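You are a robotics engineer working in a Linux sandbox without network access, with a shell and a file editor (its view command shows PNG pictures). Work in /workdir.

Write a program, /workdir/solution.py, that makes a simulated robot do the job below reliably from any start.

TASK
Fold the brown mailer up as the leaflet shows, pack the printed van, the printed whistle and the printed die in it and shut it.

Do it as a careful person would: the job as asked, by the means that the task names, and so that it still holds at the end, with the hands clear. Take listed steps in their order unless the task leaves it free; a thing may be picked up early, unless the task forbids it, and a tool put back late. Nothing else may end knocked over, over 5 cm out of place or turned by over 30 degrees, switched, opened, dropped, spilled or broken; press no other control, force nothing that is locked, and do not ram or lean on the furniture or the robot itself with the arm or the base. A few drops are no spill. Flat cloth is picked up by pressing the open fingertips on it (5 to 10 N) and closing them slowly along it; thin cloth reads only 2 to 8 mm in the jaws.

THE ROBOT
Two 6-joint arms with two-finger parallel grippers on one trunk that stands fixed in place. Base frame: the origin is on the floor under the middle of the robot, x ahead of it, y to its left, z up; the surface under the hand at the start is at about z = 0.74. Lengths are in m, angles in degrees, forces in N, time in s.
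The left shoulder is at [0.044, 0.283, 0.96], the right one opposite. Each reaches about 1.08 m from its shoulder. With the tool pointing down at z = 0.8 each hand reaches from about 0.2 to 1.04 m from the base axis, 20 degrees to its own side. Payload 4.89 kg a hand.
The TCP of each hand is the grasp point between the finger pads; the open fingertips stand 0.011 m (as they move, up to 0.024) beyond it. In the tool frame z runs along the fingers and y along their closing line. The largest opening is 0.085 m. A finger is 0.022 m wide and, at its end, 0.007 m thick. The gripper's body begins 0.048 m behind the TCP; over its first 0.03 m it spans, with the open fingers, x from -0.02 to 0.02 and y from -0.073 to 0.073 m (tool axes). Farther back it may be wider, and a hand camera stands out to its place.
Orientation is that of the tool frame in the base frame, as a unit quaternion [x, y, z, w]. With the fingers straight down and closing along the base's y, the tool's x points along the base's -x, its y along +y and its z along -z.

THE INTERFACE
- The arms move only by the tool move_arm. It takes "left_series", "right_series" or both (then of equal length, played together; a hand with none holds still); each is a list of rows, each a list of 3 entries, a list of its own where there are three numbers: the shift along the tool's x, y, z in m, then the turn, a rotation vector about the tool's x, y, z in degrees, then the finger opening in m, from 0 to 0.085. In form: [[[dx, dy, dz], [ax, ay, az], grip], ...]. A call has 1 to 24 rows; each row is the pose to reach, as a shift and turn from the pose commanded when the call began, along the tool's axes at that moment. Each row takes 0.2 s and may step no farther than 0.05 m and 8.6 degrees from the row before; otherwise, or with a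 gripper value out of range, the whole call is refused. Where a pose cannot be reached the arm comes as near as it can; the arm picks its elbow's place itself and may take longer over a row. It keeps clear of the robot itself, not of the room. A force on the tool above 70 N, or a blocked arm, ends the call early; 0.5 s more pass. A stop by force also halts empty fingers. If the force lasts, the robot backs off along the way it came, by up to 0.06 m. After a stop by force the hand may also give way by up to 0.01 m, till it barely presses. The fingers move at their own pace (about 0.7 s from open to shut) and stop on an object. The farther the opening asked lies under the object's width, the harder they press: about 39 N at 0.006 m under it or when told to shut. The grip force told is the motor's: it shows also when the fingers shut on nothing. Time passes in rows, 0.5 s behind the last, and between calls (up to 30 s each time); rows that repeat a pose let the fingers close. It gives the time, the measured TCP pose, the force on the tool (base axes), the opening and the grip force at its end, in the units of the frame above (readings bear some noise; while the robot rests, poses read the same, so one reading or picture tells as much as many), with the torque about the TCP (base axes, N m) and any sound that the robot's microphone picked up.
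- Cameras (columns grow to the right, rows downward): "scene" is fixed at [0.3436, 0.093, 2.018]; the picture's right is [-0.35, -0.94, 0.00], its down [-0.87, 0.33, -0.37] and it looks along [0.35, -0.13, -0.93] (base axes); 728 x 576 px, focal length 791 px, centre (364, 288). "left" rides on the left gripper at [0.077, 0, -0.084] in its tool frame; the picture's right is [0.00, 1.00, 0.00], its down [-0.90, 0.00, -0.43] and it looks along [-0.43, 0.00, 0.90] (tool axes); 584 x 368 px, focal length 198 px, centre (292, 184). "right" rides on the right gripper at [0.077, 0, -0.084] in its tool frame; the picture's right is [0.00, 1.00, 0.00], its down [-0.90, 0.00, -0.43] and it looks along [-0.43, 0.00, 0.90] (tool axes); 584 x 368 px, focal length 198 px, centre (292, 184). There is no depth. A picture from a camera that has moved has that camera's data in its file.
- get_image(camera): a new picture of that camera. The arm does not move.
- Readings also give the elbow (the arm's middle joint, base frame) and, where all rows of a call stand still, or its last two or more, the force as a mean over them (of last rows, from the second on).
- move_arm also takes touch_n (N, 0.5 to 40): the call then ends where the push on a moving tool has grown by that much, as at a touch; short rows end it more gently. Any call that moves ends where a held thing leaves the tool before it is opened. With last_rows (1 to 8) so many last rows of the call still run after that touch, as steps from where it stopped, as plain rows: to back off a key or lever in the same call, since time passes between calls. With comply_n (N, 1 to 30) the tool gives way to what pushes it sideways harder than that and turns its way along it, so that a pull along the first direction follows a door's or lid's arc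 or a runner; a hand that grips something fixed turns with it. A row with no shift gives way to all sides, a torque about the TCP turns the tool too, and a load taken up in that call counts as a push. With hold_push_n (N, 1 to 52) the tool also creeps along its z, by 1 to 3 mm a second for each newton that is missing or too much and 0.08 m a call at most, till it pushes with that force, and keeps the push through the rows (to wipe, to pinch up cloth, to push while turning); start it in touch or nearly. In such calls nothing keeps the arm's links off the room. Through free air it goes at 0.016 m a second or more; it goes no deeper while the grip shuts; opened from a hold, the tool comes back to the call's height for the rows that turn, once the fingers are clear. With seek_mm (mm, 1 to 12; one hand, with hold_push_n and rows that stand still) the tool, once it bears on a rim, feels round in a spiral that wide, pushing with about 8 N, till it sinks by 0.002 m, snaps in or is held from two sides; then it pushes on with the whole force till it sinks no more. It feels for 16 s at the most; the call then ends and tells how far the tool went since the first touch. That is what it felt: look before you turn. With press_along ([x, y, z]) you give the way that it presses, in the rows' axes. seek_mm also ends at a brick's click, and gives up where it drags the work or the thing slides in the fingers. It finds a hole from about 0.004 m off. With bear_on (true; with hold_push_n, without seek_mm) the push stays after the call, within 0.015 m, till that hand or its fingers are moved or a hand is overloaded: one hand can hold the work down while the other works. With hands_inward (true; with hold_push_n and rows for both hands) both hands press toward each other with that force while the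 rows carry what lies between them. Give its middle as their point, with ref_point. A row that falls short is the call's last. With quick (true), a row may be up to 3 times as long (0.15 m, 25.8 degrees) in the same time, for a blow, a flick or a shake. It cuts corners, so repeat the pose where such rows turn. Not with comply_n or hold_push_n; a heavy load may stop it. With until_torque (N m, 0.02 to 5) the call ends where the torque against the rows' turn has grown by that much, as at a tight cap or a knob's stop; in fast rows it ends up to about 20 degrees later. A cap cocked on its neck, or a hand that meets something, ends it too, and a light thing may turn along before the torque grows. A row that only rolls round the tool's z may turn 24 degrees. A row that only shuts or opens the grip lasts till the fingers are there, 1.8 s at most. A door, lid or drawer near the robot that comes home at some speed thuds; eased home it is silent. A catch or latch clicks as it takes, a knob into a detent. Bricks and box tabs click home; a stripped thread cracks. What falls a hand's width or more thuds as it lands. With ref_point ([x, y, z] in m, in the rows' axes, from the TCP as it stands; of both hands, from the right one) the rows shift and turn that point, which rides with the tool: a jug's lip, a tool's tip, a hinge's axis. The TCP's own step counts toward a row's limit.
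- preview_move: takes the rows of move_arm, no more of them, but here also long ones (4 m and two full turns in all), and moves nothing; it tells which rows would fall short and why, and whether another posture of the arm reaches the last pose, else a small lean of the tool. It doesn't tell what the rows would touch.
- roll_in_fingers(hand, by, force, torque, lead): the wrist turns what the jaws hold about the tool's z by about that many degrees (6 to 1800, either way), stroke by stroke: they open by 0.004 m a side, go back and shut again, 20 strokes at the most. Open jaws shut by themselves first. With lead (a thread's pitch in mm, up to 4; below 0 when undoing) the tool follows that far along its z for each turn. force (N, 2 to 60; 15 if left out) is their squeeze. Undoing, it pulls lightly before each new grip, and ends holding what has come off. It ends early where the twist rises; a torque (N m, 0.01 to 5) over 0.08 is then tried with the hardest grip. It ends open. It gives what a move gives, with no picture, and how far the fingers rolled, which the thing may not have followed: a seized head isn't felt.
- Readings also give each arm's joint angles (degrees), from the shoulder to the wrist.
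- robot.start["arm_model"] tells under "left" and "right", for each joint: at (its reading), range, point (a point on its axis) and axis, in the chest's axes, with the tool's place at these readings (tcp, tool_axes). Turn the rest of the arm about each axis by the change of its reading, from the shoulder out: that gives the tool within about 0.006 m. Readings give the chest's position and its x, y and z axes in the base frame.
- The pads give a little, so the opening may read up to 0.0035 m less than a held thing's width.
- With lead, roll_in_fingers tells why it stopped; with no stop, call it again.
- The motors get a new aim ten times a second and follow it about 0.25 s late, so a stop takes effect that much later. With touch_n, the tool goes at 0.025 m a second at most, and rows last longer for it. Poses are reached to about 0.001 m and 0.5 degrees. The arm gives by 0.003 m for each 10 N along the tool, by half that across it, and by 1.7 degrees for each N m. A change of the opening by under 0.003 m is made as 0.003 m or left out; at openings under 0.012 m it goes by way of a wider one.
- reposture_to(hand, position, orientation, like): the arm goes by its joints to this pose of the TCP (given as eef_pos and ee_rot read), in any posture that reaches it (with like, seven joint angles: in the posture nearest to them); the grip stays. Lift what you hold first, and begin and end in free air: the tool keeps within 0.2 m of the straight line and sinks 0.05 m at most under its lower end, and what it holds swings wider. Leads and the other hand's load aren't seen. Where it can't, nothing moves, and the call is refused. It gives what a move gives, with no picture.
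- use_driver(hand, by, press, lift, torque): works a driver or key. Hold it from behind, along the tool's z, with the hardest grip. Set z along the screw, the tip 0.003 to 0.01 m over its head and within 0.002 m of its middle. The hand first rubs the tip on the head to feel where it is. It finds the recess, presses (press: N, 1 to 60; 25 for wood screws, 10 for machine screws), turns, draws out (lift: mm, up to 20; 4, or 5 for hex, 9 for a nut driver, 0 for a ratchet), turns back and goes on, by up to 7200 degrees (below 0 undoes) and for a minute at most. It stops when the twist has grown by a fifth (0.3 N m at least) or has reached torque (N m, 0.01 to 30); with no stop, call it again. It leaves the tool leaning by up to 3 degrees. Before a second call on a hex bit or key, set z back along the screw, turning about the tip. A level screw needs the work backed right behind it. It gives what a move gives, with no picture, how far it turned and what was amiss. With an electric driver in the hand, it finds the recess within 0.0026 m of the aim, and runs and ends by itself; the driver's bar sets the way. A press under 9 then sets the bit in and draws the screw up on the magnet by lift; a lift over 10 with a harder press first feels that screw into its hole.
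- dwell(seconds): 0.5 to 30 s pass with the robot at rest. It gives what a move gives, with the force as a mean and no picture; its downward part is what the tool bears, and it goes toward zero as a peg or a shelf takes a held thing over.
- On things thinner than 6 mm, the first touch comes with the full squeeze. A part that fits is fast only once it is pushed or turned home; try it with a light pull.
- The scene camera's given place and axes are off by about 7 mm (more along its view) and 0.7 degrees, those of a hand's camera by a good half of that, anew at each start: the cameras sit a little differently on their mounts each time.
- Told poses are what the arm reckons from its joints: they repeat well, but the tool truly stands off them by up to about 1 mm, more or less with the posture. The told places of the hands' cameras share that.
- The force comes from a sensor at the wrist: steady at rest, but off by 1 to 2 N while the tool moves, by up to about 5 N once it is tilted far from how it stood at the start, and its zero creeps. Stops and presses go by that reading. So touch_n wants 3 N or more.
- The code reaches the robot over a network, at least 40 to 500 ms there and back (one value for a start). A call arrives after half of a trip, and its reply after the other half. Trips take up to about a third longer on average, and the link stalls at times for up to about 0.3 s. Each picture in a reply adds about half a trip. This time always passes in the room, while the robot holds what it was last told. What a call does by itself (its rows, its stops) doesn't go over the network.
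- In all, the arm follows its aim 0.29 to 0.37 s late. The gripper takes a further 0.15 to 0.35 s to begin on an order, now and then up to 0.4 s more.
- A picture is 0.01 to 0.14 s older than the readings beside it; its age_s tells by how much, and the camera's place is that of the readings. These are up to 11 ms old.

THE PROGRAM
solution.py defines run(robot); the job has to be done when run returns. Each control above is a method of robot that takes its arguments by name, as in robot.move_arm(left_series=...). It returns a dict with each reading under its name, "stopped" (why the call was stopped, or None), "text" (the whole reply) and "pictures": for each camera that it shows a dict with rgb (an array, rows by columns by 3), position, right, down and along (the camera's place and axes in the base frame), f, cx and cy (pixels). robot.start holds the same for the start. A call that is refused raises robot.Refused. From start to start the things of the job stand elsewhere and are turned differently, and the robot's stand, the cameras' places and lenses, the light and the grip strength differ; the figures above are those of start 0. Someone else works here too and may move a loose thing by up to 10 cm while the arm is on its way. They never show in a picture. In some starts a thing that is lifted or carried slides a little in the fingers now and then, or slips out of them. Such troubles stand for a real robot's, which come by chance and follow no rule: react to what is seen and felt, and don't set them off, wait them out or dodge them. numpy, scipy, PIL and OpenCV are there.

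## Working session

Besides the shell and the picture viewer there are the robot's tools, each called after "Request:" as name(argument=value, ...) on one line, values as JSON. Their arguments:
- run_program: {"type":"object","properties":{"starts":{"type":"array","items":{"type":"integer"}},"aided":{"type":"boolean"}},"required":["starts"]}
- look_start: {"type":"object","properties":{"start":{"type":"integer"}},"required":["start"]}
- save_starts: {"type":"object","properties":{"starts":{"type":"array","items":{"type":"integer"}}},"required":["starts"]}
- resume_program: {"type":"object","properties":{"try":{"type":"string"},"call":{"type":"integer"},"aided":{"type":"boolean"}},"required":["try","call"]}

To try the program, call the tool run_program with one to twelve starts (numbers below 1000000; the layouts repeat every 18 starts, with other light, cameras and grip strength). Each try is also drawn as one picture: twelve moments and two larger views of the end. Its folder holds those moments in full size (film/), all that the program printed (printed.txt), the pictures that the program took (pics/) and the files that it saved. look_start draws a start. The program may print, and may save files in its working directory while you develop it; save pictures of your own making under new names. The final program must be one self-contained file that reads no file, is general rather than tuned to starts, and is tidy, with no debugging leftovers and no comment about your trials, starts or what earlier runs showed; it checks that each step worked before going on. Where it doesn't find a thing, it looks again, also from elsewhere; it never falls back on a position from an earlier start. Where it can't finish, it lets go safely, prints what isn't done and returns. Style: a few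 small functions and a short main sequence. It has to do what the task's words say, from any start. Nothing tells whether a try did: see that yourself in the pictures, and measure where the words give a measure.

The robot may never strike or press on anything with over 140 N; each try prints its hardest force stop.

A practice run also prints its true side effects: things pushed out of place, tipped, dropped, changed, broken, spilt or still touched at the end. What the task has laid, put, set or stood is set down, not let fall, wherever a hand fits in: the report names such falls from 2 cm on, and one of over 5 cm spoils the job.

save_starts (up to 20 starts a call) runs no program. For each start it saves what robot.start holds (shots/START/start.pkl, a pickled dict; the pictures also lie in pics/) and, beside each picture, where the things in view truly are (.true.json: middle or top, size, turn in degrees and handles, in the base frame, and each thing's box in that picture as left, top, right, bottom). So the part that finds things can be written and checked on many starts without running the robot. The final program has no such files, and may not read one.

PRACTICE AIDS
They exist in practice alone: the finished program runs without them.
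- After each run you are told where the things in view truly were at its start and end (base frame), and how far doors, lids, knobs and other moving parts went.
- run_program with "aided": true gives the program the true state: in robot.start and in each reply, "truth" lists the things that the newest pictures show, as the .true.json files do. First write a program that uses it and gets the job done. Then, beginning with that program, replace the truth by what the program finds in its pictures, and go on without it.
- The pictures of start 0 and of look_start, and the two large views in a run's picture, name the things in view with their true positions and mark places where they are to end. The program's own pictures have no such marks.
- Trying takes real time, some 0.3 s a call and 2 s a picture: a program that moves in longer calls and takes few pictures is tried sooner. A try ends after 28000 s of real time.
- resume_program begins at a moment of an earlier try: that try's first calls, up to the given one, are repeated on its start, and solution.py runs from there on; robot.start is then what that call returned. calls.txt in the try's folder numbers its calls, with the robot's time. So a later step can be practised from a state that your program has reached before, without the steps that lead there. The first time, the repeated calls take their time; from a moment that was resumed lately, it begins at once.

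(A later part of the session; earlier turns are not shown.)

Request:
run_program(starts=[86335,97389,108442,119496,130552,141588])

```text
start 86335: the program ran to its end; ended at 1083 s after 430 calls; force stops 0; side effects: none; picture: runs/069_start86335/film.png
truly, at the start (base frame, m): brown mailer middle [0.868, 0.024, 0.741], turned 89.0 degrees; printed van middle [0.936, -0.245, 0.75], turned 165.0 degrees; brown mailer inside top [0.864, 0.024, 0.743], turned 89.0 degrees; printed whistle middle [0.971, -0.318, 0.748], turned 134.0 degrees; printed die middle [0.998, 0.239, 0.75], turned -23.0 degrees; brown mailer tuck flap middle [0.633, 0.029, 0.741], turned to -0.0 degrees (shut 90.0, open 0.0); brown mailer right lid wing middle [0.71, 0.121, 0.741], turned to 0.0 degrees (shut 90.0, open 0.0); brown mailer lid middle [0.708, 0.028, 0.741], turned to -0.0 degrees (shut 90.0, open 0.0); brown mailer left inner wall middle [0.864, -0.152, 0.741], turned to -0.0 degrees (shut 90.0, open 0.0); brown mailer left lid wing middle [0.706, -0.065, 0.741], turned to 0.0 degrees (shut 90.0, open 0.0); brown mailer right back ear middle [0.791, 0.128, 0.741], turned to 0.0 degrees (shut 90.0, open 0.0); brown mailer left back ear middle [0.786, -0.076, 0.741], turned to 0.0 degrees (shut 90.0, open 0.0); brown mailer left wall top middle [0.864, -0.121, 0.741], turned to -0.0 degrees (shut 90.0, open 0.0); brown mailer left outer wall middle [0.865, -0.088, 0.741], turned to -0.0 degrees (shut 90.0, open 0.0); brown mailer back wall middle [0.787, 0.026, 0.741], turned to -0.0 degrees (shut 90.0, open 0.0); nozzle middle [0.825, 0.335, 0.761], turned -90.0 degrees
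truly, at the end (base frame, m): brown mailer middle [0.702, -0.021, 0.741], turned -89.0 degrees; brown mailer left wall top middle [0.7, 0.06, 0.799], turned to 91.6 degrees (shut 90.0, open 0.0); brown mailer right wall top middle [0.704, -0.101, 0.799], turned to 92.8 degrees (shut 90.0, open 0.0); brown mailer left outer wall middle [0.7, 0.063, 0.771], turned to 89.5 degrees (shut 90.0, open 0.0); brown mailer right outer wall middle [0.704, -0.104, 0.771], turned to 89.5 degrees (shut 90.0, open 0.0); brown mailer left lid wing middle [0.702, 0.05, 0.777], turned to 93.0 degrees (shut 90.0, open 0.0); brown mailer left inner wall middle [0.701, 0.056, 0.771], turned to 87.7 degrees (shut 90.0, open 0.0); brown mailer right lid wing middle [0.705, -0.092, 0.777], turned to 92.9 degrees (shut 90.0, open 0.0); brown mailer right inner wall middle [0.704, -0.097, 0.771], turned to 86.5 degrees (shut 90.0, open 0.0); brown mailer lid middle [0.703, -0.021, 0.798], turned to 91.1 degrees (shut 90.0, open 0.0); brown mailer front wall middle [0.651, -0.022, 0.77], turned to 89.6 degrees (shut 90.0, open 0.0); brown mailer tuck flap middle [0.654, -0.022, 0.771], turned to 88.5 degrees (shut 90.0, open 0.0); brown mailer back wall middle [0.753, -0.019, 0.771], turned to 90.8 degrees (shut 90.0, open 0.0); nozzle middle [0.825, 0.335, 0.761], turned -90.0 degrees; nozzle holder middle [0.821, 0.335, 0.749], turned -90.0 degrees; silicone sock middle [0.765, 0.47, 0.757], turned 0.0 degrees
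truly, parts that move: brown mailer tuck flap turns from 90 (shut) to 0 (open) degrees: -0 at the start, -0 to 118.2 on the way, 88.5 at the end; brown mailer right lid wing turns from 90 (shut) to 0 (open) degrees: 0 at the start, 0 to 172 on the way, 92.9 at the end; brown mailer lid turns from 90 (shut) to 0 (open) degrees: -0 at the start, -37.1 to 116 on the way, 91.1 at the end; brown mailer left inner wall turns from 90 (shut) to 0 (open) degrees: -0 at the start, -0.1 to 108.2 on the way, 87.7 at the end; brown mailer left lid wing turns from 90 (shut) to 0 (open) degrees: 0 at the start, 0 to 172 on the way, 93 at the end; brown mailer right back ear turns from 90 (shut) to 0 (open) degrees: 0 at the start, -78.9 to 167.5 on the way, 89.4 at the end; brown mailer left back ear turns from 90 (shut) to 0 (open) degrees: 0 at the start, -40.6 to 163.2 on the way, 89.4 at the end; brown mailer left wall top turns from 90 (shut) to 0 (open) degrees: -0 at the start, -0 to 94.9 on the way, 91.6 at the end

start 97389: the program ran to its end; ended at 1080 s after 478 calls; force stops 0; side effects: none; picture: runs/069_start97389/film.png
truly, at the start (base frame, m): brown mailer middle [0.843, -0.021, 0.741], turned 132.0 degrees; printed van middle [0.861, -0.292, 0.75], turned -71.0 degrees; brown mailer inside top [0.84, -0.024, 0.743], turned 132.0 degrees; printed whistle middle [1.014, -0.343, 0.748], turned -83.0 degrees; printed die middle [0.835, 0.183, 0.75], turned 54.0 degrees; brown mailer tuck flap middle [0.669, -0.179, 0.741], turned to -0.0 degrees (shut 90.0, open 0.0); brown mailer left lid wing middle [0.787, -0.197, 0.741], turned to 0.0 degrees (shut 90.0, open 0.0); brown mailer lid middle [0.725, -0.128, 0.741], turned to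 -0.0 degrees (shut 90.0, open 0.0); brown mailer left back ear middle [0.853, -0.15, 0.741], turned to 0.0 degrees (shut 90.0, open 0.0); brown mailer right lid wing middle [0.662, -0.06, 0.741], turned to 0.0 degrees (shut 90.0, open 0.0); brown mailer right inner wall middle [0.725, 0.109, 0.741], turned to -0.0 degrees (shut 90.0, open 0.0); brown mailer back wall middle [0.783, -0.075, 0.741], turned to -0.0 degrees (shut 90.0, open 0.0); brown mailer right wall top middle [0.746, 0.086, 0.741], turned to -0.0 degrees (shut 90.0, open 0.0); brown mailer right back ear middle [0.716, 0.002, 0.741], turned to 0.0 degrees (shut 90.0, open 0.0); brown mailer right outer wall middle [0.768, 0.062, 0.741], turned to -0.0 degrees (shut 90.0, open 0.0); brown mailer left outer wall middle [0.919, -0.105, 0.741], turned to -0.0 degrees (shut 90.0, open 0.0)
truly, at the end (base frame, m): brown mailer left wall top middle [0.664, 0.057, 0.799], turned to 92.8 degrees (shut 90.0, open 0.0); brown mailer right wall top middle [0.66, -0.103, 0.799], turned to 92.6 degrees (shut 90.0, open 0.0); brown mailer left outer wall middle [0.664, 0.061, 0.771], turned to 89.5 degrees (shut 90.0, open 0.0); brown mailer right outer wall middle [0.66, -0.106, 0.771], turned to 89.5 degrees (shut 90.0, open 0.0); brown mailer left lid wing middle [0.665, 0.048, 0.777], turned to 92.2 degrees (shut 90.0, open 0.0); brown mailer right lid wing middle [0.661, -0.094, 0.777], turned to 92.4 degrees (shut 90.0, open 0.0); brown mailer left inner wall middle [0.664, 0.053, 0.771], turned to 86.5 degrees (shut 90.0, open 0.0); brown mailer right inner wall middle [0.66, -0.099, 0.771], turned to 86.6 degrees (shut 90.0, open 0.0); brown mailer lid middle [0.663, -0.023, 0.799], turned to 90.4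 degrees (shut 90.0, open 0.0); brown mailer tuck flap middle [0.613, -0.022, 0.772], turned to 89.1 degrees (shut 90.0, open 0.0); brown mailer front wall middle [0.61, -0.022, 0.77], turned to 89.5 degrees (shut 90.0, open 0.0); brown mailer back wall middle [0.713, -0.024, 0.771], turned to 90.7 degrees (shut 90.0, open 0.0); nozzle middle [0.775, 0.385, 0.761], turned -90.0 degrees; nozzle holder middle [0.771, 0.385, 0.749], turned -90.0 degrees; silicone sock middle [0.715, 0.52, 0.757], turned 0.0 degrees
truly, parts that move: brown mailer tuck flap turns from 90 (shut) to 0 (open) degrees: -0 at the start, -1 to 119.5 on the way, 89.1 at the end; brown mailer left lid wing turns from 90 (shut) to 0 (open) degrees: 0 at the start, 0 to 172 on the way, 92.2 at the end; brown mailer lid turns from 90 (shut) to 0 (open) degrees: -0 at the start, -33 to 120.8 on the way, 90.4 at the end; brown mailer left back ear turns from 90 (shut) to 0 (open) degrees: 0 at the start, -78.8 to 164.6 on the way, 89.4 at the end; brown mailer right lid wing turns from 90 (shut) to 0 (open) degrees: 0 at the start, 0 to 172 on the way, 92.4 at the end; brown mailer right inner wall turns from 90 (shut) to 0 (open) degrees: -0 at the start, -0 to 110.3 on the way, 86.6 at the end; brown mailer back wall turns from 90 (shut) to 0 (open) degrees: -0 at the start, -0 to 162 on the way, 90.7 at the end; brown mailer right wall top turns from 90 (shut) to 0 (open) degrees: -0 at the start, -0 to 94.9 on the way, 92.6 at the end

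start 108442: the program ran to its end; ended at 928 s after 434 calls; force stops 0; side effects: none; picture: runs/069_start108442/film.png
truly, at the start (base frame, m): brown mailer middle [0.74, -0.099, 0.741], turned -94.0 degrees; printed van middle [0.954, -0.307, 0.75], turned 129.0 degrees; brown mailer inside top [0.744, -0.1, 0.743], turned -94.0 degrees; printed whistle middle [1.043, -0.427, 0.748], turned 26.0 degrees; printed die middle [1.005, 0.201, 0.75], turned 173.0 degrees; brown mailer right inner wall middle [0.726, -0.275, 0.741], turned to -0.0 degrees (shut 90.0, open 0.0); brown mailer right front ear middle [0.653, -0.195, 0.741], turned to -0.0 degrees (shut 90.0, open 0.0); brown mailer right wall top middle [0.729, -0.244, 0.741], turned to -0.0 degrees (shut 90.0, open 0.0); brown mailer right outer wall middle [0.731, -0.211, 0.741], turned to -0.0 degrees (shut 90.0, open 0.0); brown mailer front wall middle [0.66, -0.093, 0.741], turned to 0.0 degrees (shut 90.0, open 0.0); brown mailer right back ear middle [0.811, -0.207, 0.741], turned to 0.0 degrees (shut 90.0, open 0.0); brown mailer left front ear middle [0.669, 0.009, 0.741], turned to -0.0 degrees (shut 90.0, open 0.0); brown mailer back wall middle [0.82, -0.105, 0.741], turned to -0.0 degrees (shut 90.0, open 0.0); brown mailer left inner wall middle [0.753, 0.077, 0.741], turned to -0.0 degrees (shut 90.0, open 0.0); brown mailer right lid wing middle [0.892, -0.204, 0.741], turned to 0.0 degrees (shut 90.0, open 0.0); brown mailer left wall top middle [0.751, 0.045, 0.741], turned to -0.0 degrees (shut 90.0, open 0.0)
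truly, at the end (base frame, m): brown mailer middle [0.707, -0.02, 0.741], turned -93.0 degrees; brown mailer left wall top middle [0.71, 0.06, 0.799], turned to 93.8 degrees (shut 90.0, open 0.0); brown mailer right wall top middle [0.703, -0.1, 0.799], turned to 92.4 degrees (shut 90.0, open 0.0); brown mailer left outer wall middle [0.71, 0.063, 0.771], turned to 89.5 degrees (shut 90.0, open 0.0); brown mailer right outer wall middle [0.703, -0.104, 0.771], turned to 89.5 degrees (shut 90.0, open 0.0); brown mailer left lid wing middle [0.711, 0.051, 0.777], turned to 92.4 degrees (shut 90.0, open 0.0); brown mailer right lid wing middle [0.704, -0.092, 0.777], turned to 91.6 degrees (shut 90.0, open 0.0); brown mailer left inner wall middle [0.71, 0.056, 0.771], turned to 85.5 degrees (shut 90.0, open 0.0); brown mailer right inner wall middle [0.703, -0.097, 0.771], turned to 86.9 degrees (shut 90.0, open 0.0); brown mailer lid middle [0.707, -0.02, 0.798], turned to 90.8 degrees (shut 90.0, open 0.0); brown mailer tuck flap middle [0.658, -0.018, 0.771], turned to 88.8 degrees (shut 90.0, open 0.0); brown mailer front wall middle [0.655, -0.018, 0.77], turned to 89.5 degrees (shut 90.0, open 0.0); brown mailer back wall middle [0.758, -0.023, 0.771], turned to 90.7 degrees (shut 90.0, open 0.0); nozzle middle [0.825, 0.335, 0.761], turned -90.0 degrees; nozzle holder middle [0.821, 0.335, 0.749], turned -90.0 degrees; silicone sock middle [0.765, 0.47, 0.757], turned 0.0 degrees
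truly, parts that move: brown mailer right inner wall turns from 90 (shut) to 0 (open) degrees: -0 at the start, -0 to 108.2 on the way, 86.9 at the end; brown mailer right front ear turns from 90 (shut) to 0 (open) degrees: -0 at the start, -69.6 to 166 on the way, 89.4 at the end; brown mailer right wall top turns from 90 (shut) to 0 (open) degrees: -0 at the start, -0 to 95.7 on the way, 92.4 at the end; brown mailer right outer wall turns from 90 (shut) to 0 (open) degrees: -0 at the start, -0 to 90.8 on the way, 89.5 at the end; brown mailer front wall turns from 90 (shut) to 0 (open) degrees: 0 at the start, 0 to 158.7 on the way, 89.5 at the end; brown mailer right back ear turns from 90 (shut) to 0 (open) degrees: 0 at the start, -78.8 to 167.6 on the way, 89.4 at the end; brown mailer left front ear turns from 90 (shut) to 0 (open) degrees: -0 at the start, -69.6 to 167 on the way, 89.4 at the end; brown mailer back wall turns from 90 (shut) to 0 (open) degrees: -0 at the start, -0 to 161.9 on the way, 90.7 at the end

start 119496: the program ran to its end; ended at 874 s after 428 calls; force stops 0; side effects: none; picture: runs/069_start119496/film.png
truly, at the start (base frame, m): brown mailer middle [0.725, 0.027, 0.741], turned -119.0 degrees; printed van middle [0.684, -0.213, 0.75], turned 58.0 degrees; brown mailer inside top [0.729, 0.025, 0.743], turned -119.0 degrees; printed whistle middle [0.953, -0.384, 0.748], turned -34.0 degrees; printed die middle [0.871, 0.281, 0.75], turned 133.0 degrees; brown mailer left front ear middle [0.706, 0.155, 0.741], turned to -0.0 degrees (shut 90.0, open 0.0); brown mailer front wall middle [0.655, 0.066, 0.741], turned to 0.0 degrees (shut 90.0, open 0.0); brown mailer right inner wall middle [0.639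, -0.127, 0.741], turned to -0.0 degrees (shut 90.0, open 0.0); brown mailer left outer wall middle [0.78, 0.126, 0.741], turned to -0.0 degrees (shut 90.0, open 0.0); nozzle middle [0.775, 0.335, 0.761], turned -90.0 degrees; brown mailer right wall top middle [0.655, -0.099, 0.741], turned to -0.0 degrees (shut 90.0, open 0.0); brown mailer left wall top middle [0.796, 0.154, 0.741], turned to -0.0 degrees (shut 90.0, open 0.0); brown mailer right front ear middle [0.606, -0.024, 0.741], turned to -0.0 degrees (shut 90.0, open 0.0); brown mailer left inner wall middle [0.811, 0.181, 0.741], turned to -0.0 degrees (shut 90.0, open 0.0); nozzle holder middle [0.771, 0.335, 0.749], turned -90.0 degrees; brown mailer right outer wall middle [0.671, -0.071, 0.741], turned to -0.0 degrees (shut 90.0, open 0.0)
truly, at the end (base frame, m): brown mailer left wall top middle [0.664, 0.06, 0.799], turned to 93.7 degrees (shut 90.0, open 0.0); brown mailer right wall top middle [0.66, -0.1, 0.799], turned to 92.5 degrees (shut 90.0, open 0.0); brown mailer left outer wall middle [0.664, 0.063, 0.771], turned to 89.5 degrees (shut 90.0, open 0.0); brown mailer right outer wall middle [0.66, -0.104, 0.771], turned to 89.5 degrees (shut 90.0, open 0.0); brown mailer left lid wing middle [0.665, 0.051, 0.777], turned to 91.7 degrees (shut 90.0, open 0.0); brown mailer right lid wing middle [0.661, -0.091, 0.777], turned to 91.6 degrees (shut 90.0, open 0.0); brown mailer left inner wall middle [0.664, 0.056, 0.771], turned to 85.6 degrees (shut 90.0, open 0.0); brown mailer right inner wall middle [0.66, -0.096, 0.771], turned to 86.7 degrees (shut 90.0, open 0.0); brown mailer lid middle [0.663, -0.02, 0.798], turned to 90.7 degrees (shut 90.0, open 0.0); brown mailer tuck flap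 middle [0.613, -0.019, 0.772], turned to 88.8 degrees (shut 90.0, open 0.0); brown mailer front wall middle [0.61, -0.019, 0.77], turned to 89.6 degrees (shut 90.0, open 0.0); brown mailer back wall middle [0.713, -0.021, 0.771], turned to 90.6 degrees (shut 90.0, open 0.0); nozzle middle [0.775, 0.335, 0.761], turned -90.0 degrees; nozzle holder middle [0.771, 0.335, 0.749], turned -90.0 degrees; silicone sock middle [0.715, 0.47, 0.757], turned 0.0 degrees
truly, parts that move: brown mailer left front ear turns from 90 (shut) to 0 (open) degrees: -0 at the start, -71 to 166 on the way, 89.4 at the end; brown mailer front wall turns from 90 (shut) to 0 (open) degrees: 0 at the start, 0 to 159.3 on the way, 89.6 at the end; brown mailer right inner wall turns from 90 (shut) to 0 (open) degrees: -0 at the start, -0 to 111.6 on the way, 86.7 at the end; brown mailer left outer wall turns from 90 (shut) to 0 (open) degrees: -0 at the start, -0 to 90.4 on the way, 89.5 at the end; brown mailer right wall top turns from 90 (shut) to 0 (open) degrees: -0 at the start, -0 to 95.2 on the way, 92.5 at the end; brown mailer left wall top turns from 90 (shut) to 0 (open) degrees: -0 at the start, -0 to 95.2 on the way, 93.7 at the end; brown mailer right front ear turns from 90 (shut) to 0 (open) degrees: -0 at the start, -71 to 166.5 on the way, 89.4 at the end; brown mailer left inner wall turns from 90 (shut) to 0 (open) degrees: -0 at the start, -0.1 to 104.9 on the way, 85.6 at the end

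start 130552: the program ran to its end; ended at 944 s after 446 calls; force stops 0; side effects: none; picture: runs/069_start130552/film.png
truly, at the start (base frame, m): brown mailer middle [0.807, -0.053, 0.741], turned 50.0 degrees; printed van middle [0.7, -0.286, 0.75], turned 84.0 degrees; brown mailer inside top [0.804, -0.051, 0.743], turned 50.0 degrees; printed whistle middle [0.865, -0.274, 0.748], turned 62.0 degrees; printed die middle [0.89, 0.268, 0.75], turned -121.0 degrees; brown mailer tuck flap middle [0.627, 0.096, 0.741], turned to -0.0 degrees (shut 90.0, open 0.0); brown mailer left inner wall middle [0.695, -0.189, 0.741], turned to -0.0 degrees (shut 90.0, open 0.0); brown mailer left wall top middle [0.715, -0.165, 0.741], turned to -0.0 degrees (shut 90.0, open 0.0); brown mailer lid middle [0.685, 0.049, 0.741], turned to -0.0 degrees (shut 90.0, open 0.0); brown mailer right lid wing middle [0.744, 0.12, 0.741], turned to 0.0 degrees (shut 90.0, open 0.0); brown mailer left lid wing middle [0.625, -0.023, 0.741], turned to 0.0 degrees (shut 90.0, open 0.0); brown mailer left outer wall middle [0.736, -0.14, 0.741], turned to -0.0 degrees (shut 90.0, open 0.0); brown mailer left back ear middle [0.681, -0.082, 0.741], turned to 0.0 degrees (shut 90.0, open 0.0); brown mailer left front ear middle [0.803, -0.183, 0.741], turned to -0.0 degrees (shut 90.0, open 0.0); brown mailer back wall middle [0.745, -0.002, 0.741], turned to -0.0 degrees (shut 90.0, open 0.0); nozzle middle [0.775, 0.385, 0.761], turned -90.0 degrees
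truly, at the end (base frame, m): brown mailer right wall top middle [0.662, -0.103, 0.799], turned to 92.6 degrees (shut 90.0, open 0.0); brown mailer left wall top middle [0.661, 0.057, 0.799], turned to 93.5 degrees (shut 90.0, open 0.0); brown mailer left outer wall middle [0.661, 0.061, 0.771], turned to 89.5 degrees (shut 90.0, open 0.0); brown mailer right outer wall middle [0.662, -0.106, 0.771], turned to 89.5 degrees (shut 90.0, open 0.0); brown mailer right lid wing middle [0.663, -0.094, 0.777], turned to 91.5 degrees (shut 90.0, open 0.0); brown mailer left lid wing middle [0.662, 0.049, 0.777], turned to 92.0 degrees (shut 90.0, open 0.0); brown mailer right inner wall middle [0.662, -0.099, 0.771], turned to 86.7 degrees (shut 90.0, open 0.0); brown mailer left inner wall middle [0.661, 0.054, 0.771], turned to 85.8 degrees (shut 90.0, open 0.0); brown mailer lid middle [0.662, -0.023, 0.798], turned to 90.6 degrees (shut 90.0, open 0.0); brown mailer tuck flap middle [0.613, -0.023, 0.772], turned to 88.9 degrees (shut 90.0, open 0.0); brown mailer front wall middle [0.61, -0.023, 0.77], turned to 89.6 degrees (shut 90.0, open 0.0); brown mailer back wall middle [0.713, -0.023, 0.771], turned to 90.8 degrees (shut 90.0, open 0.0); nozzle middle [0.775, 0.385, 0.761], turned -90.0 degrees; nozzle holder middle [0.771, 0.385, 0.749], turned -90.0 degrees; silicone sock middle [0.715, 0.52, 0.757], turned 0.0 degrees
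truly, parts that move: brown mailer tuck flap turns from 90 (shut) to 0 (open) degrees: -0 at the start, -0.8 to 118.9 on the way, 88.9 at the end; brown mailer left inner wall turns from 90 (shut) to 0 (open) degrees: -0 at the start, -0.1 to 108.7 on the way, 85.8 at the end; brown mailer left wall top turns from 90 (shut) to 0 (open) degrees: -0 at the start, -0 to 98 on the way, 93.5 at the end; brown mailer lid turns from 90 (shut) to 0 (open) degrees: -0 at the start, -33 to 120.9 on the way, 90.6 at the end; brown mailer right lid wing turns from 90 (shut) to 0 (open) degrees: 0 at the start, 0 to 172 on the way, 91.5 at the end; brown mailer left lid wing turns from 90 (shut) to 0 (open) degrees: 0 at the start, 0 to 172 on the way, 92 at the end; brown mailer left outer wall turns from 90 (shut) to 0 (open) degrees: -0 at the start, -0 to 90.4 on the way, 89.5 at the end; brown mailer left back ear turns from 90 (shut) to 0 (open) degrees: 0 at the start, -40.2 to 163.1 on the way, 89.4 at the end

start 141588: the program ran to its end; ended at 1047 s after 427 calls; force stops 0; side effects: none; picture: runs/069_start141588/film.png
truly, at the start (base frame, m): brown mailer middle [0.727, 0.006, 0.741], turned -66.0 degrees; printed van middle [0.736, -0.26, 0.75], turned 167.0 degrees; brown mailer inside top [0.73, 0.007, 0.743], turned -66.0 degrees; printed whistle middle [0.915, -0.212, 0.748], turned -3.0 degrees; printed die middle [1.008, 0.144, 0.75], turned -16.0 degrees; brown mailer left inner wall middle [0.656, 0.167, 0.741], turned to -0.0 degrees (shut 90.0, open 0.0); nozzle middle [0.775, 0.335, 0.761], turned -90.0 degrees; brown mailer left wall top middle [0.668, 0.138, 0.741], turned to -0.0 degrees (shut 90.0, open 0.0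); nozzle holder middle [0.771, 0.335, 0.749], turned -90.0 degrees; brown mailer left outer wall middle [0.681, 0.109, 0.741], turned to -0.0 degrees (shut 90.0, open 0.0); brown mailer right front ear middle [0.695, -0.12, 0.741], turned to -0.0 degrees (shut 90.0, open 0.0); brown mailer left back ear middle [0.758, 0.131, 0.741], turned to 0.0 degrees (shut 90.0, open 0.0); silicone sock middle [0.715, 0.47, 0.757], turned 0.0 degrees; brown mailer left front ear middle [0.613, 0.068, 0.741], turned to -0.0 degrees (shut 90.0, open 0.0); brown mailer right inner wall middle [0.797, -0.156, 0.741], turned to -0.0 degrees (shut 90.0, open 0.0); brown mailer left lid wing middle [0.835, 0.155, 0.741], turned to 0.0 degrees (shut 90.0, open 0.0)
truly, at the end (base frame, m): brown mailer middle [0.663, -0.022, 0.741], turned -89.0 degrees; brown mailer right wall top middle [0.665, -0.103, 0.799], turned to 93.2 degrees (shut 90.0, open 0.0); brown mailer left wall top middle [0.661, 0.058, 0.799], turned to 91.6 degrees (shut 90.0, open 0.0); brown mailer right outer wall middle [0.665, -0.106, 0.771], turned to 89.5 degrees (shut 90.0, open 0.0); brown mailer left outer wall middle [0.661, 0.061, 0.771], turned to 89.5 degrees (shut 90.0, open 0.0); brown mailer right lid wing middle [0.666, -0.093, 0.777], turned to 92.8 degrees (shut 90.0, open 0.0); brown mailer right inner wall middle [0.665, -0.099, 0.771], turned to 86.1 degrees (shut 90.0, open 0.0); brown mailer left lid wing middle [0.663, 0.049, 0.777], turned to 92.7 degrees (shut 90.0, open 0.0); brown mailer left inner wall middle [0.661, 0.054, 0.771], turned to 87.7 degrees (shut 90.0, open 0.0); brown mailer lid middle [0.664, -0.022, 0.798], turned to 91.4 degrees (shut 90.0, open 0.0); brown mailer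 front wall middle [0.611, -0.024, 0.77], turned to 89.6 degrees (shut 90.0, open 0.0); brown mailer tuck flap middle [0.614, -0.024, 0.77], turned to 88.1 degrees (shut 90.0, open 0.0); brown mailer back wall middle [0.714, -0.021, 0.771], turned to 90.6 degrees (shut 90.0, open 0.0); nozzle middle [0.775, 0.335, 0.761], turned -90.0 degrees; nozzle holder middle [0.771, 0.335, 0.749], turned -90.0 degrees; silicone sock middle [0.715, 0.47, 0.757], turned 0.0 degrees
truly, parts that move: brown mailer left inner wall turns from 90 (shut) to 0 (open) degrees: -0 at the start, -0 to 107.4 on the way, 87.7 at the end; brown mailer left wall top turns from 90 (shut) to 0 (open) degrees: -0 at the start, -0 to 95.1 on the way, 91.6 at the end; brown mailer left outer wall turns from 90 (shut) to 0 (open) degrees: -0 at the start, -0.2 to 90.5 on the way, 89.5 at the end; brown mailer right front ear turns from 90 (shut) to 0 (open) degrees: -0 at the start, -73 to 166.7 on the way, 89.4 at the end; brown mailer left back ear turns from 90 (shut) to 0 (open) degrees: 0 at the start, -78.8 to 163.4 on the way, 89.4 at the end; brown mailer left front ear turns from 90 (shut) to 0 (open) degrees: -0 at the start, -73 to 168.2 on the way, 89.4 at the end; brown mailer right inner wall turns from 90 (shut) to 0 (open) degrees: -0 at the start, -0 to 115 on the way, 86.1 at the end; brown mailer left lid wing turns from 90 (shut) to 0 (open) degrees: 0 at the start, 0 to 172 on the way, 92.7 at the end
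```

```bash
cd /workdir; cmp solution.py /tmp/final_069.py && echo same; for d in runs/069*; do echo "== $d"; cat $d/printed.txt; ls $d/pics | grep png | wc -l; tail -1 $d/calls.txt; done; wc solution.py
```

```text
same
== runs/069_start108442
91
434 928.4 s get_image
== runs/069_start119496
91
428 873.8 s get_image
== runs/069_start130552
101
446 943.4 s get_image
== runs/069_start141588
96
427 1046.3 s get_image
== runs/069_start86335
96
430 1082.6 s get_image
== runs/069_start97389
106
478 1080.0 s get_image
 1026  6418 49356 solution.py
```

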